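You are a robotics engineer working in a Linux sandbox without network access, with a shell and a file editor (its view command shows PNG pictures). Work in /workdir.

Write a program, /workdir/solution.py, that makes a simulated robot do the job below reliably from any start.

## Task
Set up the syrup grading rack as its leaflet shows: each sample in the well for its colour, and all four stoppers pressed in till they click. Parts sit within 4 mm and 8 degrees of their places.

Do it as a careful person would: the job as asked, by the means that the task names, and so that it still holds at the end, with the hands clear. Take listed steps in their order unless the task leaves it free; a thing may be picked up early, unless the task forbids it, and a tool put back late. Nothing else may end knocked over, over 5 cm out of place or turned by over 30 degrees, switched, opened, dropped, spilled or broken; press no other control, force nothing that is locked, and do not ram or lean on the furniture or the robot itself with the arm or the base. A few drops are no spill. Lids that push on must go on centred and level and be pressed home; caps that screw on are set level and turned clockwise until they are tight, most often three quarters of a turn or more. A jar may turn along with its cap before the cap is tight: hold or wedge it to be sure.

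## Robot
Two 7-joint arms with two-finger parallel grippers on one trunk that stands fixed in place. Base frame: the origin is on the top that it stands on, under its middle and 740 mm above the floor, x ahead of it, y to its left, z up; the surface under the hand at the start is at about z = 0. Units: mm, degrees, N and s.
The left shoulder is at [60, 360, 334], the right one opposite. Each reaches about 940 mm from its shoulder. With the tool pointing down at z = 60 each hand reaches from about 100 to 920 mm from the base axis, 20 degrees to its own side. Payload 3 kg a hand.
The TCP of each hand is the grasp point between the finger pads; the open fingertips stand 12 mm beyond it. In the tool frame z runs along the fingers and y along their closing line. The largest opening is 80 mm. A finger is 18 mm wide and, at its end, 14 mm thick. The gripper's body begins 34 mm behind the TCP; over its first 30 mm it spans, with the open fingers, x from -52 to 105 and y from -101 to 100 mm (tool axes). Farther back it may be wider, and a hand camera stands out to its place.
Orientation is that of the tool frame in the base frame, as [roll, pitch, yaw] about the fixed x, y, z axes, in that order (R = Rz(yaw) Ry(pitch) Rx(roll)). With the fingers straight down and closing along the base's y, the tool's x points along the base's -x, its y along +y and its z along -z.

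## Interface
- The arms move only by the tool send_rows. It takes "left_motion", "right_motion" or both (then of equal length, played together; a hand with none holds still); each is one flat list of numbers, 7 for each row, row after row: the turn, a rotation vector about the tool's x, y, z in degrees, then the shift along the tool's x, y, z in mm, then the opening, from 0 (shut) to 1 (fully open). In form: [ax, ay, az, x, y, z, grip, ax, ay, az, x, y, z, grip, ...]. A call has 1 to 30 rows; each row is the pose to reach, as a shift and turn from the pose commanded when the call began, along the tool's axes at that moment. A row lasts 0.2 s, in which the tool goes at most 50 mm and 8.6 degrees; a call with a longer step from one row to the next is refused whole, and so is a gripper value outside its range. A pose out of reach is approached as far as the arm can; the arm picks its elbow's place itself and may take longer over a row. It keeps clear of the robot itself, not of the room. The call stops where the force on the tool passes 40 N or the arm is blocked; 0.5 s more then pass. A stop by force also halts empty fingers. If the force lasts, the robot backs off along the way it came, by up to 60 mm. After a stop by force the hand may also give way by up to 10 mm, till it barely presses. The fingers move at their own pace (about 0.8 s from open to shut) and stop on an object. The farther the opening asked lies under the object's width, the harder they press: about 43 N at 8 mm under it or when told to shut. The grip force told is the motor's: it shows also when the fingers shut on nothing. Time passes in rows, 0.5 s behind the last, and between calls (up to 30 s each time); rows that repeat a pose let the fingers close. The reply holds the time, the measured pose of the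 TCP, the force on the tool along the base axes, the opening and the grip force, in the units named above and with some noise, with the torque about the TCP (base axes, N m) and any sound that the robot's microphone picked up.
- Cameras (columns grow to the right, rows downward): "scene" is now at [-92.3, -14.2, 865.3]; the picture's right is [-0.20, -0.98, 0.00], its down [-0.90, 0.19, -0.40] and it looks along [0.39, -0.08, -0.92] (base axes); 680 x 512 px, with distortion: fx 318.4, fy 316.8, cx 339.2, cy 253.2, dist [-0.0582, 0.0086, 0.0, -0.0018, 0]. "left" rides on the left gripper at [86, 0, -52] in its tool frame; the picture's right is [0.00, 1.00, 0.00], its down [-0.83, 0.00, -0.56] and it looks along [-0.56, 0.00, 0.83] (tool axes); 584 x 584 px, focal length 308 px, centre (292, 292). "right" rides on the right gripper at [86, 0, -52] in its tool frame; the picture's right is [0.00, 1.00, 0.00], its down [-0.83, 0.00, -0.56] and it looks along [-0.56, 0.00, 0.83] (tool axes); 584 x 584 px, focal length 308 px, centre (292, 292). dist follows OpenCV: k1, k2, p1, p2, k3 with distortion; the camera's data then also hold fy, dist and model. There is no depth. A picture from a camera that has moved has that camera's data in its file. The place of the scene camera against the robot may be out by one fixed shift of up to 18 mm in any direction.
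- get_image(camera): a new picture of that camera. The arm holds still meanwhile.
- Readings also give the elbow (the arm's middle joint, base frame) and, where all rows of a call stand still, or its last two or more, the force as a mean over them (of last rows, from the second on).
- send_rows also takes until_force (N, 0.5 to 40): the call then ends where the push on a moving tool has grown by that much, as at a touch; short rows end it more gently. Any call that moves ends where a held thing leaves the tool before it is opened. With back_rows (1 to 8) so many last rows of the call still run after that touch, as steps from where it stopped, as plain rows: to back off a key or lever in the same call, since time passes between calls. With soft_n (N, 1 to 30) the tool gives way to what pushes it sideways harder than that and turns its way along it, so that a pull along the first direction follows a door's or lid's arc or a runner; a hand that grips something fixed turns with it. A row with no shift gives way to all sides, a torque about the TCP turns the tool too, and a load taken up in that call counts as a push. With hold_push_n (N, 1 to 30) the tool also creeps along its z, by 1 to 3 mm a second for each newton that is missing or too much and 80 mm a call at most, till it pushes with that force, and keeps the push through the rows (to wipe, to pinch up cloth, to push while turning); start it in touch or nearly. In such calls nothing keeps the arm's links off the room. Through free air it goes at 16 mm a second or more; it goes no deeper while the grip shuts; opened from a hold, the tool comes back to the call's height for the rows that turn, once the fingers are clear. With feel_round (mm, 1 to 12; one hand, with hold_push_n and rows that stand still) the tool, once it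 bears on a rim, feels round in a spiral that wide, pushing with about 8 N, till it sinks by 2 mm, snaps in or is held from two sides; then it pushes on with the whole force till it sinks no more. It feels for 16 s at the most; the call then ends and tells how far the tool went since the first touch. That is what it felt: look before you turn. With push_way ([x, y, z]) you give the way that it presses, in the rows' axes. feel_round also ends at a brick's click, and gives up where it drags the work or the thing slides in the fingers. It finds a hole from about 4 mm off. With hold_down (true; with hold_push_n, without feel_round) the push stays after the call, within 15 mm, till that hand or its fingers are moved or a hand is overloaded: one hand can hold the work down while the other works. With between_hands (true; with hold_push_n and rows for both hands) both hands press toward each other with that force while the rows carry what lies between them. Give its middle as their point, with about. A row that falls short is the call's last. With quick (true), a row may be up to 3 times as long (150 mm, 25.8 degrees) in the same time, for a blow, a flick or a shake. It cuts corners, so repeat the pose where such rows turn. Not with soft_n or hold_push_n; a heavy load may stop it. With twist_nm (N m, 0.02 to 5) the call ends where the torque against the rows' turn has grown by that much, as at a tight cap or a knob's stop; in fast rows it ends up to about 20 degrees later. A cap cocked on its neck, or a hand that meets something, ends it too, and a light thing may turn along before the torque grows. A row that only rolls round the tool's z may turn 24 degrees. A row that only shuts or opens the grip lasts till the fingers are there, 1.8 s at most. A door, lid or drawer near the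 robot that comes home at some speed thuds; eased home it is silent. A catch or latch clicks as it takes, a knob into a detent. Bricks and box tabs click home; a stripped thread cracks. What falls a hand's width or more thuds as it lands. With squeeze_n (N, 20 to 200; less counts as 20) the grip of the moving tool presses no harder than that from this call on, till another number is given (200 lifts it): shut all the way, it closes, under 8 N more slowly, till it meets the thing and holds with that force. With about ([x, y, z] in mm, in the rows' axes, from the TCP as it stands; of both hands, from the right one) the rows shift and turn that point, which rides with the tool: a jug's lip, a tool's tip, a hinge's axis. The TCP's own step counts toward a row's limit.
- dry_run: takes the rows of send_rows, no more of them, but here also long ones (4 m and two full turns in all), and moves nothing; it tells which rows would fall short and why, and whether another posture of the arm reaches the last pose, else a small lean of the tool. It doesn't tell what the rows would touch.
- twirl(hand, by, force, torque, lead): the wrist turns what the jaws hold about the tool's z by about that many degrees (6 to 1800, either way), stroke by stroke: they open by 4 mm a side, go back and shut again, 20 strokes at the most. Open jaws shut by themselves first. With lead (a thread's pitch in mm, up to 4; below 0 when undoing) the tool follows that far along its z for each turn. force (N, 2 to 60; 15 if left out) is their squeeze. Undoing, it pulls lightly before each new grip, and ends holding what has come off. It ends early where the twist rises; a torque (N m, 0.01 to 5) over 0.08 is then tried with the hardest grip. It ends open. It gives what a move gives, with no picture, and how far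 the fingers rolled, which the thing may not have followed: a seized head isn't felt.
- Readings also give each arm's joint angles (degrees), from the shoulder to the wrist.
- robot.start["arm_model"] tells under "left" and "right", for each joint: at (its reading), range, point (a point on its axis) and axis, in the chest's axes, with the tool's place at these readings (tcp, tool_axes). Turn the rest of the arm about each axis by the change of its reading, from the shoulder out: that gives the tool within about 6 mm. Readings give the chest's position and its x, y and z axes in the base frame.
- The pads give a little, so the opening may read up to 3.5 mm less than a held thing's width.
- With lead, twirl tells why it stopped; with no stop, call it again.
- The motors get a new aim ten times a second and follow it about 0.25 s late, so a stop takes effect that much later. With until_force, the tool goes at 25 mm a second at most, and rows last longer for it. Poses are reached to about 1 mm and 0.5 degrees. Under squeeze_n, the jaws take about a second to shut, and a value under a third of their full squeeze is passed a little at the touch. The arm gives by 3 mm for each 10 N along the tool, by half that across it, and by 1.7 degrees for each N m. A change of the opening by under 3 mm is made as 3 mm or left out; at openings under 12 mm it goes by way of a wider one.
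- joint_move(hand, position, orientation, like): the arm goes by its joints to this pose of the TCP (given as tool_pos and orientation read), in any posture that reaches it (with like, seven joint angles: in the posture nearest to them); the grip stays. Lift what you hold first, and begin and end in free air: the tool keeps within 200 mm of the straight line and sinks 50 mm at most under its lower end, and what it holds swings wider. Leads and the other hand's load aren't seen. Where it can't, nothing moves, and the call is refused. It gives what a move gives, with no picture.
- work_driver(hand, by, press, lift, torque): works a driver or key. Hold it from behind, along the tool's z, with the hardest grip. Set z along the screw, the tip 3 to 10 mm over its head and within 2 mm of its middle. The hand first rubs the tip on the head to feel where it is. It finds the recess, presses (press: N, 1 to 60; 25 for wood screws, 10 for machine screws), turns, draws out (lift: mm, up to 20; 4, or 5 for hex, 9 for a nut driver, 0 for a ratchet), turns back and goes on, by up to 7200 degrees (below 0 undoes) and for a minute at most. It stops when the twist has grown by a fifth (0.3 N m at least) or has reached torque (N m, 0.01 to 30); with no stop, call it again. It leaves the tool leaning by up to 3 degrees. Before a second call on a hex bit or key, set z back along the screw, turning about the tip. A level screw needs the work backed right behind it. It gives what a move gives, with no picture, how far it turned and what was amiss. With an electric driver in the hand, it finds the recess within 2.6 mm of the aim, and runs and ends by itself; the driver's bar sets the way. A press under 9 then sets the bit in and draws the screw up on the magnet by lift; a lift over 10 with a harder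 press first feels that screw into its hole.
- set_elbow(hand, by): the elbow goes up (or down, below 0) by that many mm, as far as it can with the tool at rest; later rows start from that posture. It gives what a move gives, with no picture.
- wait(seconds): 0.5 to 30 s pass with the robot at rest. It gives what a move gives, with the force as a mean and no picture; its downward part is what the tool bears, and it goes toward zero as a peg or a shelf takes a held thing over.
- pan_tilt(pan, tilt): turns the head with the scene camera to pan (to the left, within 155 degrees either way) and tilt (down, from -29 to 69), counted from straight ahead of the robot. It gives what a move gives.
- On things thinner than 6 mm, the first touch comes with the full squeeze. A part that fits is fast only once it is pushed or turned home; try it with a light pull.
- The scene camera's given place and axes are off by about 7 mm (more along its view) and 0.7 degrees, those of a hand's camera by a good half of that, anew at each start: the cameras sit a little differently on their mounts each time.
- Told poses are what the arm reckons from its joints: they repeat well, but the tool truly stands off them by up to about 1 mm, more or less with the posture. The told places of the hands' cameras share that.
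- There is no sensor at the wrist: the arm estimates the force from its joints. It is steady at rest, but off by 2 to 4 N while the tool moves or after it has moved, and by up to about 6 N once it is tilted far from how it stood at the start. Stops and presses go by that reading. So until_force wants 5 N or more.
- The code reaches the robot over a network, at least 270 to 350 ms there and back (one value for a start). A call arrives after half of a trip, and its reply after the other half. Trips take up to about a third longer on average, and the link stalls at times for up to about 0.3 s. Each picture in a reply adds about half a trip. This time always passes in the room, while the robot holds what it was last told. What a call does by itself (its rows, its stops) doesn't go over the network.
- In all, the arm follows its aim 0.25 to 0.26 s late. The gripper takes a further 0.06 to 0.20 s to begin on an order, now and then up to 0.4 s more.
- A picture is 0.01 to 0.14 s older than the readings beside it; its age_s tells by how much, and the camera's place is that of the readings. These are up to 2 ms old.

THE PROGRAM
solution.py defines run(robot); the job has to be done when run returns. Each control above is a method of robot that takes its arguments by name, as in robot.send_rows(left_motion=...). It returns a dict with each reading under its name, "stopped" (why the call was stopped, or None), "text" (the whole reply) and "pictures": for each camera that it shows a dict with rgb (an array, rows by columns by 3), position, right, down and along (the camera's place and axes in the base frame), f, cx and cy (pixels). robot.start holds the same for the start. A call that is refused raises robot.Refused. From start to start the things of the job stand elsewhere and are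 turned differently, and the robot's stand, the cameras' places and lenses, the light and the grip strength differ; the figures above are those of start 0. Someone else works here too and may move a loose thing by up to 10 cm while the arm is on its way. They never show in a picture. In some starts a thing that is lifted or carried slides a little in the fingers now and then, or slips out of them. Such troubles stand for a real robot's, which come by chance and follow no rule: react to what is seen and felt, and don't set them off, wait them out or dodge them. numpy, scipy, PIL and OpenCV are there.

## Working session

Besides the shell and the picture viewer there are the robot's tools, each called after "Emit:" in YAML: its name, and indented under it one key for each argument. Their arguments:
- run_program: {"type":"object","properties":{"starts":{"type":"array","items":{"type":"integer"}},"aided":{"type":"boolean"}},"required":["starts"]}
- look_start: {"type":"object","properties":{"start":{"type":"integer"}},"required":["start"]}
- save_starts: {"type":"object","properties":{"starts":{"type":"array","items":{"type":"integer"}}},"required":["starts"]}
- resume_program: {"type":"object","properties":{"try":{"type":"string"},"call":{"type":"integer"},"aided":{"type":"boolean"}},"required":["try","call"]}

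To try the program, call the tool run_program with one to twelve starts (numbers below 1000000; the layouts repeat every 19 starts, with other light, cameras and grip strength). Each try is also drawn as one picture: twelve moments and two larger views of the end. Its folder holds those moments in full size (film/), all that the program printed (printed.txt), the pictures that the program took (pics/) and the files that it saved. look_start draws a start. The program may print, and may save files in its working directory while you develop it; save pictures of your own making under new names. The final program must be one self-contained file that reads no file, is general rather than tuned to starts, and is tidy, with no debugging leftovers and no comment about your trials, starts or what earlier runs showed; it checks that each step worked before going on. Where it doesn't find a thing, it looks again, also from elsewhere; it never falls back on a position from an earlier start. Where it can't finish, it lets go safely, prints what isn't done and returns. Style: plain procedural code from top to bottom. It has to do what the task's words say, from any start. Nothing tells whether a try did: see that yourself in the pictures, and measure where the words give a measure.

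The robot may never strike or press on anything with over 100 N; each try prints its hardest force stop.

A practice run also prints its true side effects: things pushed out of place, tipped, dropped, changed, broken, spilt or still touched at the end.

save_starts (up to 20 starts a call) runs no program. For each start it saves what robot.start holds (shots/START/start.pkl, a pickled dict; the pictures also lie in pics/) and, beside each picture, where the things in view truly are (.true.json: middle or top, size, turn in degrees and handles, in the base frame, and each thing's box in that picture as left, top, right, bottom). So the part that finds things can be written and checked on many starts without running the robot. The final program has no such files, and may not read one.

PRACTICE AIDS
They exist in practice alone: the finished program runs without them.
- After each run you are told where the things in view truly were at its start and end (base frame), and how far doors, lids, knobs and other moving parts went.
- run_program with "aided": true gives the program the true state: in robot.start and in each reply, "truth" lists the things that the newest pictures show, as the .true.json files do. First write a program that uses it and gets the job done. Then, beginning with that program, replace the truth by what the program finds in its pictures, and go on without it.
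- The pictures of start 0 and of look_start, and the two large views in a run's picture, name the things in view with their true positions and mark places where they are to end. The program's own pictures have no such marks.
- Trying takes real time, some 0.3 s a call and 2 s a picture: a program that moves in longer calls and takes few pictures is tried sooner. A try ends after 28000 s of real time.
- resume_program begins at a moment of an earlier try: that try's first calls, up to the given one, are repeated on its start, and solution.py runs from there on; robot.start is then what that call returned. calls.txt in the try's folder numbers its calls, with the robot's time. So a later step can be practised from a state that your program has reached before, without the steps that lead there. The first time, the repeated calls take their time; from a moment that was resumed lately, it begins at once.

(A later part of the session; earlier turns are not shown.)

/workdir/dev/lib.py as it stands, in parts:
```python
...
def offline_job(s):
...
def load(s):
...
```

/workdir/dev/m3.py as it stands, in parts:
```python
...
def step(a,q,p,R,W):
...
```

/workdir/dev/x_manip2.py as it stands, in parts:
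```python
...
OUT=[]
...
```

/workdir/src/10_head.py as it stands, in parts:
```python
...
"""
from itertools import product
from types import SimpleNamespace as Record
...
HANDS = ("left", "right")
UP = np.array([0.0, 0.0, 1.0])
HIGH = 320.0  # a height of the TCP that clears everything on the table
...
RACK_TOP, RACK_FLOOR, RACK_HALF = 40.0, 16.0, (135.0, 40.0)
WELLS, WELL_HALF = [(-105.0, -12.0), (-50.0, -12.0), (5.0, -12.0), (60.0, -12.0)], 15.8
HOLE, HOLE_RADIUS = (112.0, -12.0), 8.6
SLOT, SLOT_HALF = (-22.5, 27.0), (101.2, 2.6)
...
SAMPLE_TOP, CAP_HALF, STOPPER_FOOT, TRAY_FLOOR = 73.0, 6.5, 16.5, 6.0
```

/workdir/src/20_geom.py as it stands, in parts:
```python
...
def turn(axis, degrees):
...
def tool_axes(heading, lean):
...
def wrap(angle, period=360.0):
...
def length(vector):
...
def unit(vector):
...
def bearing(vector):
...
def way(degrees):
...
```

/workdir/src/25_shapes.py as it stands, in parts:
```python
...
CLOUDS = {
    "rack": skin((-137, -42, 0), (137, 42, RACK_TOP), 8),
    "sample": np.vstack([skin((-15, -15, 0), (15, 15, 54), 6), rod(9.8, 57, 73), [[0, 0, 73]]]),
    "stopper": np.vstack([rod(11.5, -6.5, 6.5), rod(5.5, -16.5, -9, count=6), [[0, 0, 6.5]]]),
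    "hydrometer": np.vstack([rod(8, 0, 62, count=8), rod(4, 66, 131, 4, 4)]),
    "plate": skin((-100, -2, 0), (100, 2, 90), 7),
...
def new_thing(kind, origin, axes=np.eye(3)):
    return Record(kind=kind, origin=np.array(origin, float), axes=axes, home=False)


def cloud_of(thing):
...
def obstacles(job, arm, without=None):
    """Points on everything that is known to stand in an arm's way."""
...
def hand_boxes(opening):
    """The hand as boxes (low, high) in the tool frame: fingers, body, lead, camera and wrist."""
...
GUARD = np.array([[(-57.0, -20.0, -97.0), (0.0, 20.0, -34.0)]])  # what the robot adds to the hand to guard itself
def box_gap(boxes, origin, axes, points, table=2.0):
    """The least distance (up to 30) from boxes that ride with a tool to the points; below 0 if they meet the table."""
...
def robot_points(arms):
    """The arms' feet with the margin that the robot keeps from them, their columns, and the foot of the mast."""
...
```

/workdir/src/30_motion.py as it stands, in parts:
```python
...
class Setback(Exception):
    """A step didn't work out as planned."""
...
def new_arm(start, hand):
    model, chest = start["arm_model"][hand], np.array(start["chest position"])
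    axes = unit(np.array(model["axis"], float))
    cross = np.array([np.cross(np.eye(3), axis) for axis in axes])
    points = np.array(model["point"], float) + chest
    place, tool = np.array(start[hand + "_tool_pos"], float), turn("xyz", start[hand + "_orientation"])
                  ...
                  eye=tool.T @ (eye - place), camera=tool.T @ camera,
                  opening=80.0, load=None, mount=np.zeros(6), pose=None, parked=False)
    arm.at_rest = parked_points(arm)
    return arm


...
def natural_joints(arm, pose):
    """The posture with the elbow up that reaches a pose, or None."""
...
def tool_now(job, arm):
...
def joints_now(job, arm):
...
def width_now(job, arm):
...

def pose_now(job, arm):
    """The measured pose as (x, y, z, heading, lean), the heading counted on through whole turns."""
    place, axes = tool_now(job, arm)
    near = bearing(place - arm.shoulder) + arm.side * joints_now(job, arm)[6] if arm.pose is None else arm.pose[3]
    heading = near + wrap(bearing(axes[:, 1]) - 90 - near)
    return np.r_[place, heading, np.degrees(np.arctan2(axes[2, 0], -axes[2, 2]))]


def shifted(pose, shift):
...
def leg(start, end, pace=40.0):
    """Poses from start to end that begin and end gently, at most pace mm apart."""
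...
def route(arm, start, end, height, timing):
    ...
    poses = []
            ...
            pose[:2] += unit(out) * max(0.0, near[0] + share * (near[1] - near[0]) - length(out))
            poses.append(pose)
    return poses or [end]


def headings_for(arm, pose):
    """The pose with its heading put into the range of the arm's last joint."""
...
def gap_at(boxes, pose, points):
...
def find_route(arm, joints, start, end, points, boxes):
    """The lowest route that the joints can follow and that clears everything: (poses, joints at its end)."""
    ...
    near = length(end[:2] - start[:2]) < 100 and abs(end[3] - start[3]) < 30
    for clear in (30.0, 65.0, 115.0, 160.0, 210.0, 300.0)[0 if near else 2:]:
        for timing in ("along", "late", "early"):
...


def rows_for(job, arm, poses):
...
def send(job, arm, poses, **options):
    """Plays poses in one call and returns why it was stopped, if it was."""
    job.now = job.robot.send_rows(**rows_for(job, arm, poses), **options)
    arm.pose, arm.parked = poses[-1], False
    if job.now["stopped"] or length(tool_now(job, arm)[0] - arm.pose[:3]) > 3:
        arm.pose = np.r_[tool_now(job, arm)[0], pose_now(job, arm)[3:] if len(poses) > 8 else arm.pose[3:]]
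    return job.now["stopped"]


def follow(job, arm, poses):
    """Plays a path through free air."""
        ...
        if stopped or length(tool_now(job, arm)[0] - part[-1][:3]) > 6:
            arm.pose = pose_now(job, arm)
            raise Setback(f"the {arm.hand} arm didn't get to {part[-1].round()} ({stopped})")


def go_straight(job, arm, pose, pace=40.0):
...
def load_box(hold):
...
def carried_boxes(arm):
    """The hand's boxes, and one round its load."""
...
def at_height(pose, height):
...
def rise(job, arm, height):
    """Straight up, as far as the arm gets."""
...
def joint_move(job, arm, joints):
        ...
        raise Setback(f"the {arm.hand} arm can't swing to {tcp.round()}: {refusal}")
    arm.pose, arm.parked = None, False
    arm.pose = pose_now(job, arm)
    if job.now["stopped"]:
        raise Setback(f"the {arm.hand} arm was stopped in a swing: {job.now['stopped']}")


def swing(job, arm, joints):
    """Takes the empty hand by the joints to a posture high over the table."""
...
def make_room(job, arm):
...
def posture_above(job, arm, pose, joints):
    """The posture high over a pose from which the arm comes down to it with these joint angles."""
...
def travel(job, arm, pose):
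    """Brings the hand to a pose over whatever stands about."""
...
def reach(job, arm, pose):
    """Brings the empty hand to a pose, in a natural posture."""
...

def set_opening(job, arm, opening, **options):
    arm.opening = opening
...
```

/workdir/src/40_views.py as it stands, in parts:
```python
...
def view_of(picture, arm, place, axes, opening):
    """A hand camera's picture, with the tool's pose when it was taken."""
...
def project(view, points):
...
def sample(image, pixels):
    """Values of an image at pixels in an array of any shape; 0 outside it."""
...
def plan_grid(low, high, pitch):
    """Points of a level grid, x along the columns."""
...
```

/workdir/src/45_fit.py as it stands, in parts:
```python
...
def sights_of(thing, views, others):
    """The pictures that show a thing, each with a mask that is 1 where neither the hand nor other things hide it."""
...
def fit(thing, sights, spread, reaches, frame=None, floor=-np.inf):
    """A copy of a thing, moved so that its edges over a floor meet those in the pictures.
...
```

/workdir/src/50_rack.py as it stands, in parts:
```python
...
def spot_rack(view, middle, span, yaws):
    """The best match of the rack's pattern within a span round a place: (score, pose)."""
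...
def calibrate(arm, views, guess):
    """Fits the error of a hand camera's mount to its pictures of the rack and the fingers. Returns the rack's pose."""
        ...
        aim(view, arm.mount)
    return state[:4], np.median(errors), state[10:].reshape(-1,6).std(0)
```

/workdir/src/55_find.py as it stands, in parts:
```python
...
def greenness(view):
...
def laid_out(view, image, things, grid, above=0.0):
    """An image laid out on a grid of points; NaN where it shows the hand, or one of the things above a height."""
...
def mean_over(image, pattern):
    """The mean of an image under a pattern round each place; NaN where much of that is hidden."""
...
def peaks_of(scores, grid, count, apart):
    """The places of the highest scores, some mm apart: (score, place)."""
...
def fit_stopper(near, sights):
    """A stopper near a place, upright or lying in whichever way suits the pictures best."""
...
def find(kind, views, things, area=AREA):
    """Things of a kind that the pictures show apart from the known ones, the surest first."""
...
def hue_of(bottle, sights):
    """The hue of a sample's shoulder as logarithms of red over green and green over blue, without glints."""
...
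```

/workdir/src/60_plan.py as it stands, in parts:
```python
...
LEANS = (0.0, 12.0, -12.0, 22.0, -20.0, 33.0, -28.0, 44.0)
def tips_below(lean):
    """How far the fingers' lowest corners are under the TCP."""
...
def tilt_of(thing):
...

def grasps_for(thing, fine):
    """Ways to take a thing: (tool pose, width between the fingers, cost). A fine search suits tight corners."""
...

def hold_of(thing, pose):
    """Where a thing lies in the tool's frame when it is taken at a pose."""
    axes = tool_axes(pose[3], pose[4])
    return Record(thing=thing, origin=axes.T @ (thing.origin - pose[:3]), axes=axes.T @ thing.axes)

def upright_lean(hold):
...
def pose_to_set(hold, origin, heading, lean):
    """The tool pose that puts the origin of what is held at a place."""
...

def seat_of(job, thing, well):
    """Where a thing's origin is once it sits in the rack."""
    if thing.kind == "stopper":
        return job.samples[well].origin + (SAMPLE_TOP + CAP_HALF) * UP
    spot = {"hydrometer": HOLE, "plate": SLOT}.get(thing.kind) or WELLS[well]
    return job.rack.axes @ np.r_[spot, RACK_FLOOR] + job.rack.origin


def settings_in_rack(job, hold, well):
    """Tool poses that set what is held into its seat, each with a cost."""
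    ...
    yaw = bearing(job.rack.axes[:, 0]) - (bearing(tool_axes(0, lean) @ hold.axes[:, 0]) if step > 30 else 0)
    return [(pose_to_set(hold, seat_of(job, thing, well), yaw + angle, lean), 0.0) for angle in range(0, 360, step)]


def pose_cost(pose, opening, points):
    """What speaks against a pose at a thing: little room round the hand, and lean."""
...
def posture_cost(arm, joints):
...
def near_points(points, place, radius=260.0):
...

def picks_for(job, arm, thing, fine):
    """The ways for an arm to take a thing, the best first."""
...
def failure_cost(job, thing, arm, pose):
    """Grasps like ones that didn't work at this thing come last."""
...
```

View /tmp/a.png

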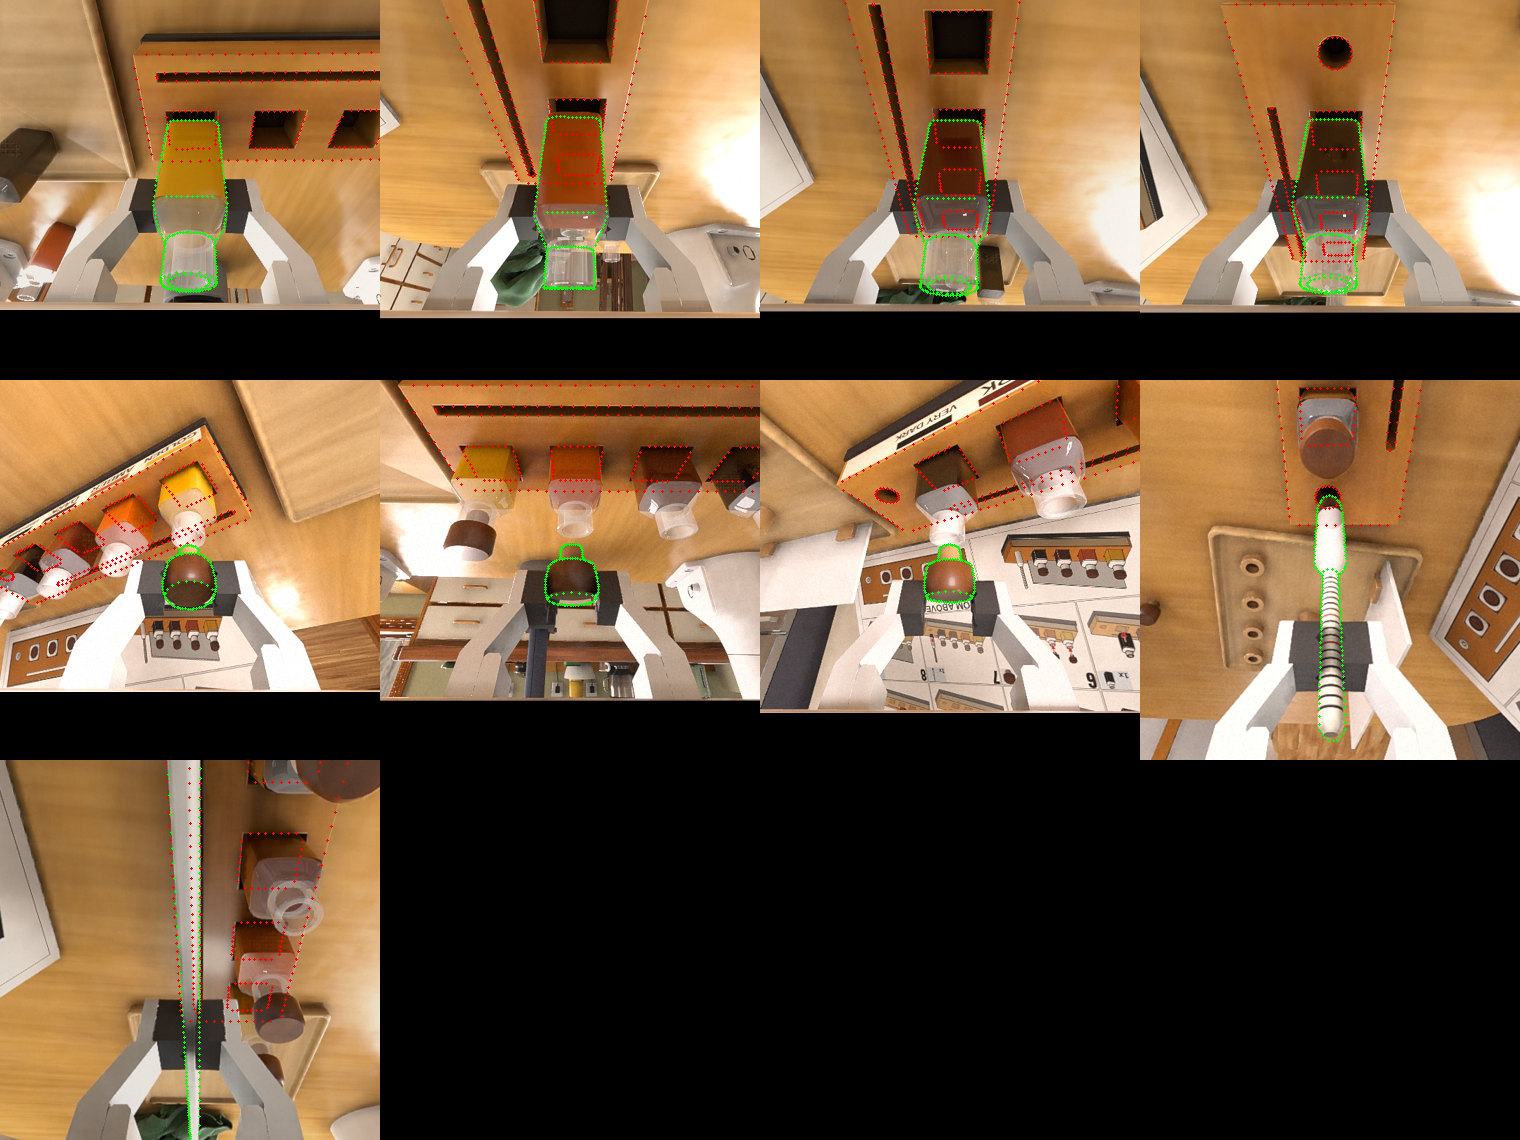

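```bash
cd /workdir; python3 - <<'E'
p='src/30_motion.py'; s=open(p).read()
s=s.replace('''            poses.append(pose)
    return poses or [end]
''','''            before = poses[-1] if poses else start
            poses += list(np.linspace(before, pose, 2 + int(length(pose[:3] - before[:3]) / 42))[1:])
    return poses or [end]
''')
s=s.replace('''    for clear in (30.0, 65.0, 115.0, 160.0, 210.0, 300.0)[0 if near else 2:]:''','''    for clear in (30.0, 65.0, 145.0, 115.0, 210.0, 300.0)[0 if near else 2:]:''')
s=s.replace('''    job.now = job.robot.send_rows(**rows_for(job, arm, poses), **options)
    arm.pose, arm.parked = poses[-1], False
    if job.now["stopped"] or length(tool_now(job, arm)[0] - arm.pose[:3]) > 3:
        arm.pose = np.r_[tool_now(job, arm)[0], pose_now(job, arm)[3:] if len(poses) > 8 else arm.pose[3:]]
    return job.now["stopped"]
''','''    try:
        job.now = job.robot.send_rows(**rows_for(job, arm, poses), **options)
    except job.robot.Refused as refusal:
        raise Setback(f"a move of the {arm.hand} arm was refused: {refusal}")
    job.clicked |= "snap" in job.now["text"]
    arm.heading, arm.parked = pose_now(job, arm, poses[len(poses) // 2][3])[3], False
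    return job.now["stopped"]
''')
s=s.replace('''def pose_now(job, arm):
    """The measured pose as (x, y, z, heading, lean), the heading counted on through whole turns."""
    place, axes = tool_now(job, arm)
    near = bearing(place - arm.shoulder) + arm.side * joints_now(job, arm)[6] if arm.pose is None else arm.pose[3]
''','''def pose_now(job, arm, near=None):
    """The measured pose as (x, y, z, heading, lean), the heading counted on through whole turns."""
    place, axes = tool_now(job, arm)
    near = arm.heading if near is None else near
    near = bearing(place - arm.shoulder) + arm.side * joints_now(job, arm)[6] if near is None else near
''')
s=s.replace('''            arm.pose = pose_now(job, arm)
            raise''','''            raise''')
s=s.replace('''    arm.pose, arm.parked = None, False
    arm.pose = pose_now(job, arm)
''','''    arm.heading, arm.parked = None, False
''')
s=s.replace('mount=np.zeros(6), pose=None,','mount=np.zeros(6), heading=None,')
a=s.index('def set_opening')
s=s[:a]+'''def set_opening(job, arm, opening):
    arm.opening = opening
    job.now = job.robot.send_rows(**{arm.hand + "_motion": [0.0] * 6 + [opening / 80]})
'''
open(p,'w').write(s)

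p='src/25_shapes.py'; s=open(p).read()
s=s.replace('axes=axes, home=False)','axes=axes, well=0, in_rack=False, home=False)')
open(p,'w').write(s)

p='src/50_rack.py'; s=open(p).read()
s=s.replace('''    return state[:4], np.median(errors), state[10:].reshape(-1,6).std(0)''','''    return state[:4]''')
open(p,'w').write(s)

p='src/60_plan.py'; s=open(p).read()
a=s.index('def grasps_for'); b=s.index('def hold_of')
s=s[:a]+'''def grasps_for(thing, search):
    """Ways to take a thing: (tool pose, width between the fingers, how far they sweep it sideways, cost).

    The search is "coarse", "fine" for tight corners, or "sweep" for a thing that the hand can't centre on.
    """
    up, yaw = thing.axes[:, 2], bearing(thing.axes[:, 0])
    any_way = np.arange(0.0, 360.0, {"coarse": 15.0, "fine": 5.0, "sweep": 7.5}[search])
    if 15 < tilt_of(thing) < 168 and search != "sweep":
        any_way = bearing(up) + np.array([0.0, 180.0])
    # Each hold: headings, the height of the fingertips over the thing's origin, width and cost.
    holds = {"sample": [(yaw + np.arange(4) * 90.0, 35.0, 30.0, 0.0), (yaw + np.arange(4) * 90.0, 43.0, 30.0, 6.0),
                        (any_way, 62.0, 19.2, 22.0)],
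             "stopper": [(any_way, -5.5, 23.0, 0.0), (any_way, -2.5, 23.0, 6.0)][:1 if search == "sweep" else 2],
             "hydrometer": [(any_way, 98.0, 7.4, 0.0)],
             "plate": [(yaw + np.arange(2) * 180.0, 64.0, 4.0, 0.0), (yaw + np.arange(2) * 180.0, 76.0, 4.0, 8.0)]}
    leans = {"coarse": LEANS, "fine": np.arange(-36.0, 60.0, 3.0), "sweep": np.arange(-30.0, 55.0, 5.0)}[search]
    grasps = []
    for headings, tips, width, cost in holds[thing.kind]:
        height = max(3.0, thing.origin[2] + tips - 3 * (1 - up[2] ** 2))
        for heading, lean, aside in product(headings, leans, (-23, -12, 0, 12, 23) if search == "sweep" else (0,)):
            spot = thing.origin + (7 if search == "coarse" else 9) * np.sin(np.radians(lean)) * way(heading)
            spot = spot + aside * way(heading + 90)
            grasps.append((np.r_[spot[:2], height + tips_below(lean), heading, lean], width, abs(aside), cost + abs(aside)))
    return grasps


'''+s[b:]
s=s.replace('''    return Record(thing=thing, origin=axes.T @ (thing.origin - pose[:3]), axes=axes.T @ thing.axes)''','''    return Record(thing=thing, origin=axes.T @ (thing.origin - pose[:3]) * [1, 0, 1], axes=axes.T @ thing.axes)''')
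s=s.replace('''def seat_of(job, thing, well):
    """Where a thing's origin is once it sits in the rack."""
    if thing.kind == "stopper":
        return job.samples[well].origin + (SAMPLE_TOP + CAP_HALF) * UP
    spot = {"hydrometer": HOLE, "plate": SLOT}.get(thing.kind) or WELLS[well]
''','''def at_home(job, kind, well):
    return next((thing for thing in job.things if thing.home and (thing.kind, thing.well) == (kind, well)), None)


def seat_of(job, kind, well):
    """Where a thing's origin is once it sits in the rack."""
    bottle = at_home(job, "sample", well)
    if kind == "stopper" and bottle:
        return bottle.origin + (SAMPLE_TOP + CAP_HALF) * bottle.axes[:, 2]
    spot = {"hydrometer": HOLE, "plate": SLOT}.get(kind) or WELLS[well]
''')
s=s.replace('''def settings_in_rack(job, hold, well):''','''def settings_in_rack(job, hold):''').replace('seat_of(job, thing, well), yaw + angle','seat_of(job, thing.kind, thing.well), yaw + angle')
s=s.replace('''def pose_cost(''','''def settings_on_table(job, hold):
    """Tool poses that lay what is held on a bare place, as nearly upright as the hand allows, each with a cost."""
    upright, settings = upright_lean(hold), []
    lean = np.clip(upright, -24.0, 50.0)
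    lowest = ((CLOUDS[hold.thing.kind] @ hold.axes.T) @ tool_axes(0, lean)[2]).min()
    for spot, heading in product(job.bare, range(0, 360, 60)):
        pose = pose_to_set(hold, spot + (TRAY_FLOOR + 1 - lowest) * UP, heading, lean)
        settings.append((pose, 0.4 * max(60.0, abs(upright - lean))))
    return settings


def pose_cost(''')
a=s.index('def picks_for')
s=s[:a]+'''def failure_cost(job, arm, pose):
    """Grasps like ones that didn't work come last."""
    cost = 0.0
    for other_arm, other in job.failures:
        if other_arm is arm:
            apart = length(np.r_[(other[:3] - pose[:3]) / 14, wrap(other[3] - pose[3]) / 20, (other[4] - pose[4]) / 8])
            cost += 100 / (1 + 6 * apart ** 2)
    return cost


def picks_for(job, arm, thing, grasps):
    """The best ways for an arm to take a thing, in order."""
    points, rough, picks = near_points(obstacles(job, arm, thing), thing.origin), [], []
    for pose, width, aside, extra in grasps:
        axes = tool_axes(*pose[3:])
        if box_gap(GUARD, pose[:3], axes, job.body, -np.inf) > 1 and box_gap(hand_boxes(0)[6:], pose[:3], axes, cloud_of(thing)) > 3:
            openings = [(min(80.0, width + 2 * aside + play), 60 / play) for play in (18.0, 9.0)]
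            cost, opening = min((pose_cost(pose, opening, points) + cramped, opening) for opening, cramped in openings)
            rough.append(Record(arm=arm, grasp=headings_for(arm, pose), width=width, opening=opening, aside=aside,
                                hold=hold_of(thing, pose), cost=cost + extra + failure_cost(job, arm, pose)))
    for pick in sorted(rough, key=lambda pick: pick.cost):
        if np.isfinite(pick.cost) and len(picks) < 60:
            pick.joints = natural_joints(arm, pick.grasp)
            pick.cost += posture_cost(arm, pick.joints)
            picks += [pick] * (pick.joints is not None)
    return sorted(picks, key=lambda pick: pick.cost)


def ranked_settings(arm, pick, settings, points, known):
    """The poses to set a thing down that have room and lie in reach, with their costs, the best first."""
    ranked = []
    for pose, extra in settings:
        key = (arm.hand, pick.width, *pose.round())
        if key not in known:
            known[key] = pose_cost(pose, pick.width + 9, near_points(points, pose))
            if np.isfinite(known[key]):
                known[key] += posture_cost(arm, natural_joints(arm, pose))
        pose = headings_for(arm, pose)
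        ranked.append((extra + known[key] + 0.02 * abs(pose[3] - pick.grasp[3]), pose))
    return sorted((entry for entry in ranked if np.isfinite(entry[0])), key=lambda entry: entry[0])


def best_transfer(job, thing, settings_for, search, like=None):
    """The best plan for taking a thing and setting it down that the arm's model can follow, or None.

    Like an earlier plan, it keeps to that one's arm and about to its grasp.
    """
    plans, known, points = [], {}, {arm.hand: obstacles(job, arm, thing) for arm in job.arms}
    grasps = [grasp for grasp in grasps_for(thing, search) if like is None
              or abs(wrap(grasp[0][3] - like.grasp[3])) < 16 and abs(grasp[0][4] - like.grasp[4]) < 7]
    for arm in job.arms if like is None else [like.arm]:
        picks = picks_for(job, arm, thing, [grasp for grasp in grasps if settings_for(job, hold_of(thing, grasp[0]))])
        for pick in picks[:40]:
            for cost, pose in ranked_settings(arm, pick, settings_for(job, pick.hold), points[arm.hand], known)[:3]:
                plans.append(Record(**{**vars(pick), "cost": pick.cost + cost}, setting=pose, settings_for=settings_for,
                                    search=search))
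    for plan in sorted(plans, key=lambda plan: plan.cost):
        plan.above = posture_above(job, plan.arm, plan.grasp, plan.joints)
        if plan.above is not None:
            boxes = np.concatenate([hand_boxes(30.0), load_box(plan.hold)])
            plan.carry, _ = find_route(plan.arm, plan.joints, plan.grasp, plan.setting, points[plan.arm.hand], boxes)
            if plan.carry is not None:
                return plan
    return None


def plan_for(job, thing):
    """A plan straight into the rack if there is a good one, else one that lays a stopper where it is easier to take."""
    options = [(settings_in_rack, "coarse", 0.0), (settings_in_rack, "fine", 0.0)]
    if thing.kind == "stopper":
        options += [(settings_on_table, "coarse", 40.0), (settings_on_table, "sweep", 50.0)]
    best, least = None, np.inf
    for settings_for, search, extra in options:
        plan = best_transfer(job, thing, settings_for, search) if least > 70 + extra else None
        if plan is not None and plan.cost + extra < least:
            best, least = plan, plan.cost + extra
    if best is None:
        raise Setback(f"neither hand gets at the {thing.kind} at {thing.origin.round()}")
    return best
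'''
open(p,'w').write(s)
E
cat > src/70_stock.py <<'E'

# ---------------------------------------------------------------- taking stock

STATIONS = np.array([(343, 380, 322, 0, 20), (430, 250, 322, 0, 20), (330, 250, 322, 0, 32), (343, 120, 322, 0, 20)], float)
COUNTS = {"plate": 1, "sample": 4, "hydrometer": 1, "stopper": 4}
HUES = np.array([(0.14, 0.41), (0.33, 0.17), (0.11, 0.01), (0.0, 0.0)])  # yellow, orange, red-brown, black


def pictures_from(job, arm, poses):
    views = []
    for pose in poses:
        try:
            reach(job, arm, pose)
            views.append(look(job, arm))
        except Setback as setback:
            print("a view is left out:", setback)
    return views


def survey(job, shift=(0, 0, 0, 0, 0)):
    """Pictures of the whole table from both hands."""
    return [view for arm in sorted(job.arms, key=lambda arm: arm.parked)
            for view in pictures_from(job, arm, (STATIONS + shift) * [1, arm.side, 1, arm.side, 1])]


def rack_at(pose):
    return new_thing("rack", pose[:3], turn("z", pose[3]))


def with_rack(job, rack, thing):
    """The origin and the axes that a thing in the rack has with the rack at another pose."""
    change = rack.axes @ job.rack.axes.T
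    return change @ (thing.origin - job.rack.origin) + rack.origin, change @ thing.axes


def fit_rack(job, guess, views):
    others = [new_thing(thing.kind, *with_rack(job, guess, thing)) if thing.in_rack else thing
              for thing in job.things if thing is not job.rack]
    return fit(guess, sights_of(guess, views, others), [4, 4, 0.01, 0.01, 0.01, 2], (5, 3, 2, 1.2))


def move_rack(job, rack):
    for thing in [thing for thing in job.things if thing.in_rack] + [job.rack]:
        thing.origin, thing.axes = with_rack(job, rack, thing)


def spot_rack_in(views):
    """Each picture's best match of the rack anywhere on the table, the surest first."""
    spotted = [spot_rack(view, np.r_[330.0, view.eye[1]], np.array([190, 300]), np.arange(0.0, 360.0, 4.0)) for view in views]
    return sorted(spotted, key=lambda entry: -entry[0])


def get_bearings(job):
    """Finds the rack and calibrates both hand cameras on it. Returns the pictures of the table."""
    views = survey(job)
    score, pose = spot_rack_in(views)[0]
    if score < 0.7:
        raise Setback("the rack isn't in sight")
    job.rack = rack_at(pose)
    job.things = [job.rack] + find("leaflet", views, [job.rack])[:1]
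    for arm in sorted(job.arms, key=lambda arm: arm.parked):
        out = pose[:3] - arm.shoulder
        spot = arm.shoulder + unit(out) * max(length(out), 380.0) + 190 * UP
        close = pictures_from(job, arm, [np.r_[spot, bearing(out) + angle, 0] for angle in (-80, 0, 80)])
        pose = calibrate(arm, close + [view for view in views if view.arm is arm], pose)
    move_rack(job, rack_at(pose))
    return views


def check_seat(job, thing, views):
    """Fits a thing that was put into the rack and notes if it is home. Tells if it is there at all."""
    seat = new_thing(thing.kind, seat_of(job, thing.kind, thing.well), job.rack.axes)
    sights = sights_of(seat, views, [other for other in job.things if other is not thing and other is not job.rack])
    spread = {"sample": [1, 1, 5, 0.01, 0.01, 2], "plate": [2, 1, 5, 1.5, 3, 0.5]}.get(thing.kind, [2, 2, 5, 3, 3, 0.01])
    guesses = [new_thing(seat.kind, seat.origin + height * UP, seat.axes @ turn("y", tilt)) for height, tilt in
               {"stopper": [(0, 0), (9, 0)], "plate": [(0, 0), (12, 7), (12, -7), (24, 0)]}.get(thing.kind, [(0, 0), (12, 0), (24, 0)])]
    found = max((fit(guess, sights, spread, (3, 2, 1.2), floor=RACK_TOP + 1) for guess in guesses), key=lambda found: found.score)
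    off = found.origin - seat.origin
    thing.home = found.score > 0.3 and abs(off[2]) < 3.5 and length(off) < 5 and tilt_of(found) < 7 and thing.pressed
    thing.origin, thing.axes = (np.r_[found.origin[:2], seat.origin[2]], seat.axes) if thing.home else (found.origin, found.axes)
    return found.score > 0.3


def assign_wells(job, bottles, views):
    """Gives each loose sample the well for its colour."""
    hues = np.array([hue_of(bottle, sights_of(bottle, views, job.things)) for bottle in bottles]).reshape(-1, 2)
    taken = [thing.well for thing in job.things if thing.kind == "sample" and thing.in_rack]
    wells = min(permutations(set(range(4)) - set(taken), len(bottles)),
                key=lambda wells: ((hues - job.hues[list(wells)]) ** 2).sum())
    for bottle, well, hue in zip(bottles, wells, hues):
        bottle.well = well
        if len(bottles) == 4:
            job.hues[well] = hue


def clutter_in(views):
    """Points on what is green in all pictures, and so no part of the job."""
    grid, cues, points = plan_grid(AREA[0], AREA[1] + [0, 100], 10.0), [greenness(view) for view in views], []
    for height in range(15, 125, 20):
        values = np.array([laid_out(view, cue, [], grid + height * UP) for view, cue in zip(views, cues)])
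        points.append(grid[(np.nansum(values, 0) > 1.9) & (np.nansum(1 - values, 0) < 0.5)] + height * UP)
    return np.vstack(points)


def bare_places(job, views):
    """A few places in easy reach with nothing but plain wood round them."""
    grid, disc = plan_grid((180, -480), (440, 480), 3.0), length(plan_grid((-39, -39), (39, 39), 3.0)) < 39
    flats = [laid_out(view, np.log(view.rgb[..., 1] + 10), [], grid) for view in views]
    edges = [mean_over(np.minimum(np.hypot(*np.gradient(flat)), 0.1) ** 2, disc) for flat in flats]
    rough = (np.nansum(edges, 0) + 0.001) / (np.isfinite(edges).sum(0) + 0.1)
    points = np.vstack([cloud_of(thing) for thing in job.things] + [job.body, job.clutter])
    spots = [spot for _, spot in peaks_of(-rough, grid, 10, 50)]
    return sorted(spots, key=lambda spot: -min(120.0, length(points[:, :2] - spot[:2]).min()))[:3]


def take_stock(job, views):
    """Works out from pictures of the table where everything is. Tells if all was found."""
    rack = fit_rack(job, job.rack, views)
    if rack.score < 0.45:
        rack = max([rack] + [fit_rack(job, rack_at(pose), views) for _, pose in spot_rack_in(views)], key=lambda rack: rack.score)
    move_rack(job, rack)
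    trays = [thing for thing in job.things if thing.kind == "tray"]
    job.things = [job.rack] + [thing for thing in job.things if thing.in_rack]
    job.things = [thing for thing in job.things if thing is job.rack or check_seat(job, thing, views)]
    job.things += [leaflet for leaflet in find("leaflet", views, job.things)[:1] if leaflet.score > 0.25]
    job.clutter, loose = clutter_in(views), {}
    for kind, count in COUNTS.items():
        missing = count - sum(thing.kind == kind for thing in job.things)
        found = find(kind, views, job.things) if missing else []
        for thing in found:
            thing.score -= 0.1 * sum(length(thing.origin - place) < 8 for place in job.doubted)
        loose[kind] = sorted((thing for thing in found if thing.score > 0.33), key=lambda thing: -thing.score)[:missing]
        job.things += loose[kind]
    assign_wells(job, loose["sample"], views)
    for plate, hydrometer in product(loose["plate"], loose["hydrometer"]):
        offset = (plate.origin - hydrometer.origin) * [1, 1, 0]
        if abs(length(offset) - 65) < 6:
            trays = [new_thing("tray", hydrometer.origin * [1, 1, 0], plate.axes_level if False else turn("z", bearing(plate.axes[:, 1] * (plate.axes[:, 1] @ offset)) - 90))]
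    job.things += trays
    job.bare = bare_places(job, views)
    return all(sum(thing.kind == kind for thing in job.things) == count for kind, count in COUNTS.items())


def look_round(job, views=None):
    """Takes stock, with more pictures from elsewhere if something is missing."""
    views = views or survey(job)
    if not take_stock(job, views):
        take_stock(job, survey(job, (25, -60, -40, -25, -4)) + views)
E
sed -i 's/plate.axes_level if False else //' src/70_stock.py
cat > src/80_job.py <<'E'

# ---------------------------------------------------------------- moving one part

def close_looks(job, plan):
    """Two pictures of a thing, the last from right over its grasp."""
    arm, kind, views = plan.arm, plan.hold.thing.kind, []
    hover, points = shifted(plan.grasp, 55 * UP), obstacles(job, arm)
    ahead, beside = way(hover[3]), way(hover[3] + 90)
    sideways = [70 * beside + 60 * UP, -70 * beside + 60 * UP]
    forward_first = [80 * ahead + 40 * UP] * int(kind != "plate" and hover[4] < 25)
    for shift in forward_first + sideways + [60 * ahead + 80 * UP, 90 * UP]:
        pose = shifted(hover, shift)
        poses, _ = find_route(arm, joints_now(job, arm), pose_now(job, arm), pose, points, carried_boxes(arm))
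        if poses is not None and gap_at(hand_boxes(plan.opening), pose, points) > 14 and reachable(job, arm, poses):
            follow(job, arm, poses)
            views.append(look(job, arm))
            break
    travel(job, arm, hover)
    return views + [look(job, arm)]


def relocate(job, thing, views):
    """Updates a thing's pose from close pictures."""
    sights = sights_of(thing, views, job.things)
    if thing.kind == "stopper" and not thing.in_rack:
        found = fit_stopper(thing.origin, sights)
    else:
        found = fit(thing, sights, SPREADS[thing.kind], (4, 2.5, 1.5, 1.2), floor=(RACK_TOP + 1) * thing.in_rack)
    if found.score < 0.35 or found.support[-1] < 0.2:
        job.doubted.append(thing.origin)
        raise Setback(f"the {thing.kind} isn't at {thing.origin.round()}")
    thing.origin, thing.axes = found.origin, found.axes


def check_neighbours(job, thing, views):
    """Makes sure that the loose things round a thing still stand where they were."""
    for other in job.things:
        if other.kind in COUNTS and other is not thing and not other.in_rack and length(other.origin - thing.origin) < 200:
            sights = [(view, free) for view, free in sights_of(other, views, job.things)
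                      if sample(free, project(view, cloud_of(other))).mean() > 0.7]
            if sights and fit(other, sights, SPREADS[other.kind], (3, 2, 1.2)).support.max() < 0.2:
                raise Setback(f"the {other.kind} isn't at {other.origin.round()} any more")


def prepare(job, thing, wary):
    """Brings a hand over a thing and returns a plan that suits what it sees from there."""
    views = []
    for _ in range(10):
        plan = plan_for(job, thing)
        arm = plan.arm
        make_room(job, arm)
        swing(job, arm, plan.above)
        set_opening(job, arm, plan.opening)
        if reachable(job, arm, leg(pose_now(job, arm), plan.grasp)[::3] + [plan.grasp] + plan.carry):
            views = views[-2:] + close_looks(job, plan)
            relocate(job, thing, views)
            if wary:
                check_neighbours(job, thing, views)
            plan = best_transfer(job, thing, plan.settings_for, plan.search.replace("coarse", "fine"), plan)
            if plan is None:
                continue
            arm.opening = plan.opening
            if reachable(job, arm, leg(pose_now(job, arm), plan.grasp, 15.0)):
                return plan
        job.failures.append((arm, plan.grasp))
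    raise Setback(f"no grasp of the {thing.kind} is in reach")


def holding(job, arm):
    return arm.load is not None and width_now(job, arm) > arm.load.width / 2


def take(job, plan):
    """Grasps a thing and lifts it."""
    arm, thing = plan.arm, plan.hold.thing
    follow(job, arm, leg(pose_now(job, arm), shifted(plan.grasp, 55 * UP)) + leg(shifted(plan.grasp, 55 * UP), shifted(plan.grasp, 20 * UP)))
    send(job, arm, leg(pose_now(job, arm), plan.grasp, 4.0), until_force=10)
    if length(pose_now(job, arm)[:3] - plan.grasp[:3]) < 2.5:
        set_opening(job, arm, 0.0)
    if arm.opening > 0 or abs(width_now(job, arm) + 1 - plan.width) > (12 if plan.search == "sweep" else 3.5):
        job.failures.append((arm, plan.grasp))
        set_opening(job, arm, plan.opening)
        raise Setback(f"the fingers didn't get hold of the {thing.kind}")
    arm.load, plan.hold.width, plan.hold.taken_at = plan.hold, plan.width, plan.grasp
    thing.in_rack = thing.home = False
    go_straight(job, arm, shifted(plan.grasp, 35 * UP), 8.0)


def look_at_load(job, arm):
    """Takes a picture with the load in the hand, and heeds it if the load has slid. Returns the picture."""
    view, hold, thing = look(job, arm), arm.load, arm.load.thing
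    if not holding(job, arm):
        raise Setback(f"the {thing.kind} slipped out of the fingers")
    thing.origin, thing.axes = view.place + view.tool @ hold.origin, view.tool @ hold.axes
    if thing.kind != "plate":
        sights = sights_of(thing, [view], [])
        frame = np.array([np.cross(view.tool[:, 1], UP), view.tool[:, 1], UP]).T
        kept = fit(thing, sights, [0.7, 0.3, 0.7, 0.01, 0.7, 0.01], (2, 1.2), frame)
        slid = max((fit(new_thing(thing.kind, thing.origin - drop * UP, thing.axes), sights, [2, 0.3, 3, 0.01, 5, 0.01], (3, 2, 1.2), frame)
                    for drop in (0, 5, 10, 15)), key=lambda found: found.score)
        if slid.score > kept.score + 0.15:
            thing.origin, thing.axes = slid.origin, slid.axes
            hold.origin, hold.axes = view.tool.T @ (thing.origin - view.place) * [1, 0, 1], view.tool.T @ thing.axes
    return view


def setting_near(job, arm, pose):
    """The tool pose next to this one that seats the load."""
    settings = [setting for setting, _ in settings_in_rack(job, arm.load)]
    if not settings:
        raise Setback(f"the {arm.load.thing.kind} has turned in the fingers")
    setting = min(settings, key=lambda setting: abs(wrap(setting[3] - pose[3])))
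    return np.r_[setting[:3], pose[3] + wrap(setting[3] - pose[3]), setting[4]]


def lower(job, arm, height, force, pace=2.5):
    """Straight down to a height of the TCP, or till the push has grown by a force."""
    pose = pose_now(job, arm)
    send(job, arm, leg(pose, at_height(pose, height), max(pace, (pose[2] - height) / 23)), until_force=force)


def push_down(job, arm, shifts, force, **options):
    """Keeps pushing straight down while the tool goes through level shifts."""
    pose = pose_now(job, arm)
    send(job, arm, [shifted(pose, shift) for shift in shifts], hold_push_n=force,
         push_way=(-UP @ tool_now(job, arm)[1]).tolist(), **options)


def insert(job, arm, setting, depth):
    """Lowers the load into its seat, feeling for the opening if it meets the rim. Tells if it went in."""
    def above():
        return pose_now(job, arm)[2] - setting[2]

    kind = arm.load.thing.kind
    lower(job, arm, setting[2] - 3, 7)
    if above() > depth - 4 and holding(job, arm):
        push_down(job, arm, np.zeros((3, 3)), 10, feel_round=4)
        if 2.5 < above() < depth - 4:
            lower(job, arm, setting[2] - 3, 7)
    if 2.5 < above() < depth - 2 and kind != "stopper" and holding(job, arm):
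        along = way(setting[3]) * (kind == "plate")
        push_down(job, arm, [step * along for step in (0, 1, 2, 3, 3, 2, 1, 0, -1, -2, -3, -3, -2, -1, 0, 0)], 12)
    return above() < depth - 4


def release(job, arm):
    """Opens the fingers a little and lifts them off."""
    set_opening(job, arm, arm.load.width + 12)
    arm.load = None
    rise(job, arm, pose_now(job, arm)[2] + 60)


def press_stopper(job, arm, stopper):
    """Presses a stopper with the shut fingertips till it clicks."""
    points = obstacles(job, arm, stopper)
    top = stopper.origin + (CAP_HALF + tips_below(0)) * UP
    poses = [np.r_[top, pose_now(job, arm)[3] + angle, 0.0] for angle in (0, 45, -45, 90, -90, 180)]
    pose = min(poses, key=lambda pose: pose_cost(pose, 0.0, points) + posture_cost(arm, natural_joints(arm, pose)))
    set_opening(job, arm, 0.0)
    reach(job, arm, shifted(pose, 30 * UP))
    lower(job, arm, pose[2] - 4, 6)
    lower(job, arm, pose[2] - 16, 27, 1.0)
    rise(job, arm, pose[2] + 60)


def put_in_rack(job, arm, setting):
    """Carries the load to its seat, puts it in and checks it."""
    thing = arm.load.thing
    depth = STOPPER_FOOT - CAP_HALF if thing.kind == "stopper" else RACK_TOP - RACK_FLOOR
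    travel(job, arm, shifted(setting, (depth + 24) * UP))
    for _ in range(3):
        rack = fit_rack(job, job.rack, [look_at_load(job, arm)])
        if rack.score < 0.3:
            raise Setback("the rack isn't where it was")
        move_rack(job, rack)
        setting, job.clicked = setting_near(job, arm, setting), False
        go_straight(job, arm, shifted(setting, (depth + 16) * UP), 10.0)
        if insert(job, arm, setting, depth):
            break
        rise(job, arm, setting[2] + depth + 24)
    else:
        raise Setback(f"the {thing.kind} doesn't go in")
    if thing.kind == "stopper" and not job.clicked:
        lower(job, arm, setting[2] - 10, 22, 1.5)
    release(job, arm)
    thing.origin, thing.axes, thing.in_rack = seat_of(job, thing.kind, thing.well), job.rack.axes, True
    if thing.kind == "stopper" and not job.clicked:
        press_stopper(job, arm, thing)
    thing.pressed = job.clicked or thing.kind != "stopper"
    if thing.kind != "stopper":
        set_opening(job, arm, 60.0)
    if thing.kind == "plate":
        go_straight(job, arm, shifted(pose_now(job, arm), 70 * UP - 60 * job.rack.axes[:, 1]))
    if not check_seat(job, thing, [look(job, arm)]) or not thing.home:
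        raise Setback(f"the {thing.kind} isn't home")


def put_down(job, arm, pose):
    """Sets the load down by touch, about at a pose."""
    travel(job, arm, shifted(pose, 30 * UP))
    lower(job, arm, pose[2] - 10, 5)
    release(job, arm)


def let_go(job):
    """Puts back what a hand still holds, and takes both hands up."""
    for arm in job.arms:
        try:
            if holding(job, arm):
                rise(job, arm, pose_now(job, arm)[2] + 40)
                put_down(job, arm, arm.load.taken_at)
        except Setback as setback:
            print("setting the load down right here:", setback)
            lower(job, arm, tips_below(pose_now(job, arm)[4]) + 2, 5)
            release(job, arm)
        arm.load = None
        if not arm.parked:
            rise(job, arm, HIGH)


def do_step(job, kind, well, wary):
    """Puts one part into its seat, or a stopper that is hard to take onto a better place."""
    loose = [thing for thing in job.things if thing.kind == kind and not thing.home
             and (thing.well == well or kind == "stopper" and not thing.in_rack)]
    if not loose:
        raise Setback(f"no {kind} for it is in sight")
    thing = max(loose, key=lambda thing: 1000 * thing.in_rack - tilt_of(thing)
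                + min(200.0, length(job.body[:, :2] - thing.origin[:2]).min()))
    thing.well = well
    plan = prepare(job, thing, wary)
    take(job, plan)
    if plan.settings_for is settings_in_rack:
        put_in_rack(job, plan.arm, plan.setting)
    else:
        put_down(job, plan.arm, plan.setting)
        look_round(job)


# ---------------------------------------------------------------- the job

GRADES = ("golden", "amber", "dark", "very dark")
STEPS = ([("sample", well, f"the {grade} sample") for well, grade in enumerate(GRADES)]
         + [("stopper", well, f"the stopper of the {grade} sample") for well, grade in enumerate(GRADES)]
         + [("hydrometer", 0, "the hydrometer"), ("plate", 0, "the backing plate")])
TRIES = 7


def open_steps(job):
    return [step for step in STEPS if at_home(job, *step[:2]) is None]


def work(job):
    """Takes the leaflet's steps in order, looks round after each setback, and checks all at the end."""
    tries, checked = dict.fromkeys(STEPS, 0), False
    while True:
        steps = [step for step in open_steps(job)
                 if tries[step] < TRIES and (step[0] != "stopper" or at_home(job, "sample", step[1]))]
        if not steps and checked:
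            return
        checked = not steps
        try:
            if steps:
                tries[steps[0]] += 1
                do_step(job, *steps[0][:2], wary=tries[steps[0]] == 1)
                continue
        except Setback as setback:
            print(f"{steps[0][2]}: {setback}")
            let_go(job)
        look_round(job)


def run(robot):
    arms = [new_arm(robot.start, hand) for hand in HANDS]
    job = Record(robot=robot, now=robot.start, arms=arms, body=robot_points(arms), things=[], rack=None, hues=HUES.copy(),
                 clutter=np.zeros((0, 3)), bare=[], failures=[], doubted=[], clicked=False)
    for _ in range(3):
        try:
            look_round(job, get_bearings(job))
            work(job)
            break
        except Setback as setback:
            print("starting over:", setback)
    for arm in arms:
        rise(job, arm, HIGH)
    undone = [name for _, _, name in open_steps(job)]
    print("not done: " + ", ".join(undone) if undone else "the rack is set up")
E
sed -i 's/^from itertools import product/from itertools import permutations, product/' src/10_head.py
sed -i 's/well=0, in_rack=False, home=False)/well=0, in_rack=False, pressed=False, home=False)/' src/25_shapes.py
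cat > dev/x_log.py <<'E'


import pickle, time, traceback
np.set_printoptions(precision=1, suppress=True, linewidth=170)
LOG=[]; OUT=[]; STACK=[]; JOB=[]; TRUTH=[]
_print=print
def out(*a): OUT.append(f"{JOB[0].now['time'] if JOB else 0:6.1f} "+'  '*len(STACK)+' '.join(str(x) for x in a))
def print(*a): _print(*a); out('PRINT',*a)
def remember(tr):
    for t in tr:
        for k in [k for k,o in enumerate(TRUTH) if o['name']==t['name'] and (t['name']!='stopper' or length(np.subtract(o['centre'],t['centre']))<10)][::-1]: TRUTH.pop(k)
        TRUTH.append(t)
def vs(th):
    c=[t for t in TRUTH if {'sample':'syrup sample','tray':'stopper tray'}.get(th.kind,th.kind) in t['name'] and ('tray' in t['name'])==(th.kind=='tray')]
    m=th.origin+th.axes@{'sample':[0,0,36.5],'stopper':[0,0,-5],'hydrometer':[0,0,65.5],'plate':[0,0,45],'rack':[0,0,20],'leaflet':[0,96,133],'tray':[0,-3,15]}[th.kind]
    s=f"{th.kind[:4]}{th.well} {th.origin} t{tilt_of(th):.0f} s{getattr(th,'score',0):.2f}{' H' if th.home else ' R' if th.in_rack else ''}"
    if not c: return s
    t=min(c,key=lambda t:length(t['centre']-m))
    return s+f" err{m-t['centre']} t{t['tilt']} {t['name'][:6]}"
def look(job,arm):
    r=job.robot.get_image(camera=arm.hand); tr=r.get('truth',[]); remember(tr)
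    LOG.append(dict(tag='survey' if 'survey' in STACK else 'calib' if 'get_bearings' in STACK else (STACK[-1],),cam=arm.hand,pic=r['pictures'][arm.hand],truth=tr,now={k:v for k,v in job.now.items() if k not in('pictures','truth','text')}))
    out('look',len(LOG)-1)
    return view_of(r['pictures'][arm.hand], arm, *tool_now(job, arm), width_now(job, arm))
def state(job,arm):
    n=job.now; extra=[l for l in n['text'].split('\n') if not l.startswith(('left_','right_','time','chest','head')) and 'allow a turn' not in l]
    return f"{pose_now(job,arm)} F{n[arm.hand+'_ft_force']} w{n[arm.hand+'_grip_width']} "+' '.join(extra).replace('the force on the tool changed by as much as was asked; the commanded pose now lies on the row\'s line, as far along as the tool got','F')[:220]
def show_plan(p): return None if p is None else f"{p.arm.hand} {p.search} {p.settings_for.__name__[9:]} c{p.cost:.0f} g{p.grasp} o{p.opening} a{p.aside} s{p.setting}"
def traced(name,after=None):
    f=globals()[name]
    def g(*a,**k):
        if a and hasattr(a[0],'robot') and not JOB: JOB.append(a[0])
        STACK.append(name)
        try: r=f(*a,**k)
        except Setback as e:
            if not hasattr(e,'told'): e.told=1; out('SETBACK in',name,e)
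            raise
        finally: STACK.pop()
        if after: out(name,after(r,*a))
        return r
    globals()[name]=g
for n in ('survey','get_bearings','close_looks','put_in_rack','put_down','press_stopper','let_go','check_neighbours'): traced(n)
traced('take_stock',lambda r,job,v:str(r)+''.join('\n          '+vs(t) for t in job.things if not t.home)+f'\n          bare {job.bare} clutter {len(job.clutter)}')
traced('plan_for',lambda r,job,t:vs(t)+' '+show_plan(r))
traced('prepare',lambda r,*a:show_plan(r))
traced('relocate',lambda r,job,t,v:vs(t))
traced('take',lambda r,job,p:state(job,p.arm))
traced('look_at_load',lambda r,job,arm:vs(arm.load.thing))
traced('fit_rack',lambda r,*a:vs(r))
traced('setting_near',lambda r,*a:r)
traced('lower',lambda r,job,arm,*a:state(job,arm))
traced('push_down',lambda r,job,arm,*a:state(job,arm))
traced('check_seat',lambda r,job,t,v:f'{r} '+vs(t))
traced('calibrate',lambda r,arm,*a:f'{r} {arm.mount}')
def reachable(job, arm, poses):
    keep = np.unique(np.linspace(0, len(poses) - 1, min(len(poses), 30)).round().astype(int))
    try: t=job.robot.dry_run(**rows_for(job, arm, [poses[i] for i in keep]))["text"]
    except job.robot.Refused as e: out('dry refused',e); return False
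    if 'fall short' in t: out('DRY',len(keep),t[:420].replace('\n',' '))
    return 'fall short' not in t
_run=run
def run(robot):
    remember(robot.start.get('truth',[]))
    try: _run(robot)
    except Exception: print(traceback.format_exc()[-700:])
    finally:
        pickle.dump((robot.start,LOG),open('log.pkl','wb')); pickle.dump([a.mount for a in JOB[0].arms],open('mounts.pkl','wb')); open('out.txt','w').write('\n'.join(OUT)+'\n')
E
dev/build.sh dev/x_log.py; cd dev; cat > t_plan.py <<'E'
from lib import *
for s in map(int,sys.argv[1:]):
    job=offline_job(s); out=[]; t0=time.time(); job.bare=[np.array([230.,-30,0])]
    for th,w in [(x,i) for i,x in enumerate(job.samples)]+[(x,i) for i,x in enumerate(job.stoppers)]+[(job.hydrometer,0),(job.plate,0)]:
        th.well=w
        try:
            p=plan_for(job,th); out.append(th.kind[:2]+f":{p.arm.hand[0]}{p.grasp[4]:.0f}/{p.cost:.0f}"+('' if p.search=='coarse' else f'[{p.search} {p.grasp} {p.aside}]'))
        except Setback as e: out.append('NONE'+str(th.origin))
        th.origin=seat_of(job,th.kind,w); th.axes=job.rack.axes; th.home=True
    print(s,' '.join(out),round(time.time()-t0),flush=True)
E
export OMP_NUM_THREADS=1; python3 t_plan.py 16 15 & python3 t_plan.py 0 2; wait
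```

```text
0 sa:r0/14 sa:r-12/21 sa:r0/15 sa:r0/15 st:l0/18 st:l0/23 st:l-20/44 hy:l0/13 pl:r0/17 15
2 sa:r0/21 sa:r-12/26 sa:l0/21 sa:r0/17 st:r12/28 st:l12/32 st:l-12/26 st:l0/23 hy:l0/14 pl:r0/16 19
16 sa:l0/19 sa:r0/15 sa:l0/14 sa:l0/15 st:l-10/76[sweep [ 469.4 -318.    24.     0.   -10. ] 23] st:l-12/31 hy:l-20/25 pl:r0/20 64
15 sa:r0/13 sa:r-12/21 sa:r0/15 sa:r0/14 st:l0/17 st:l-28/36 st:l0/30 hy:l0/11 pl:r-12/26 12
```

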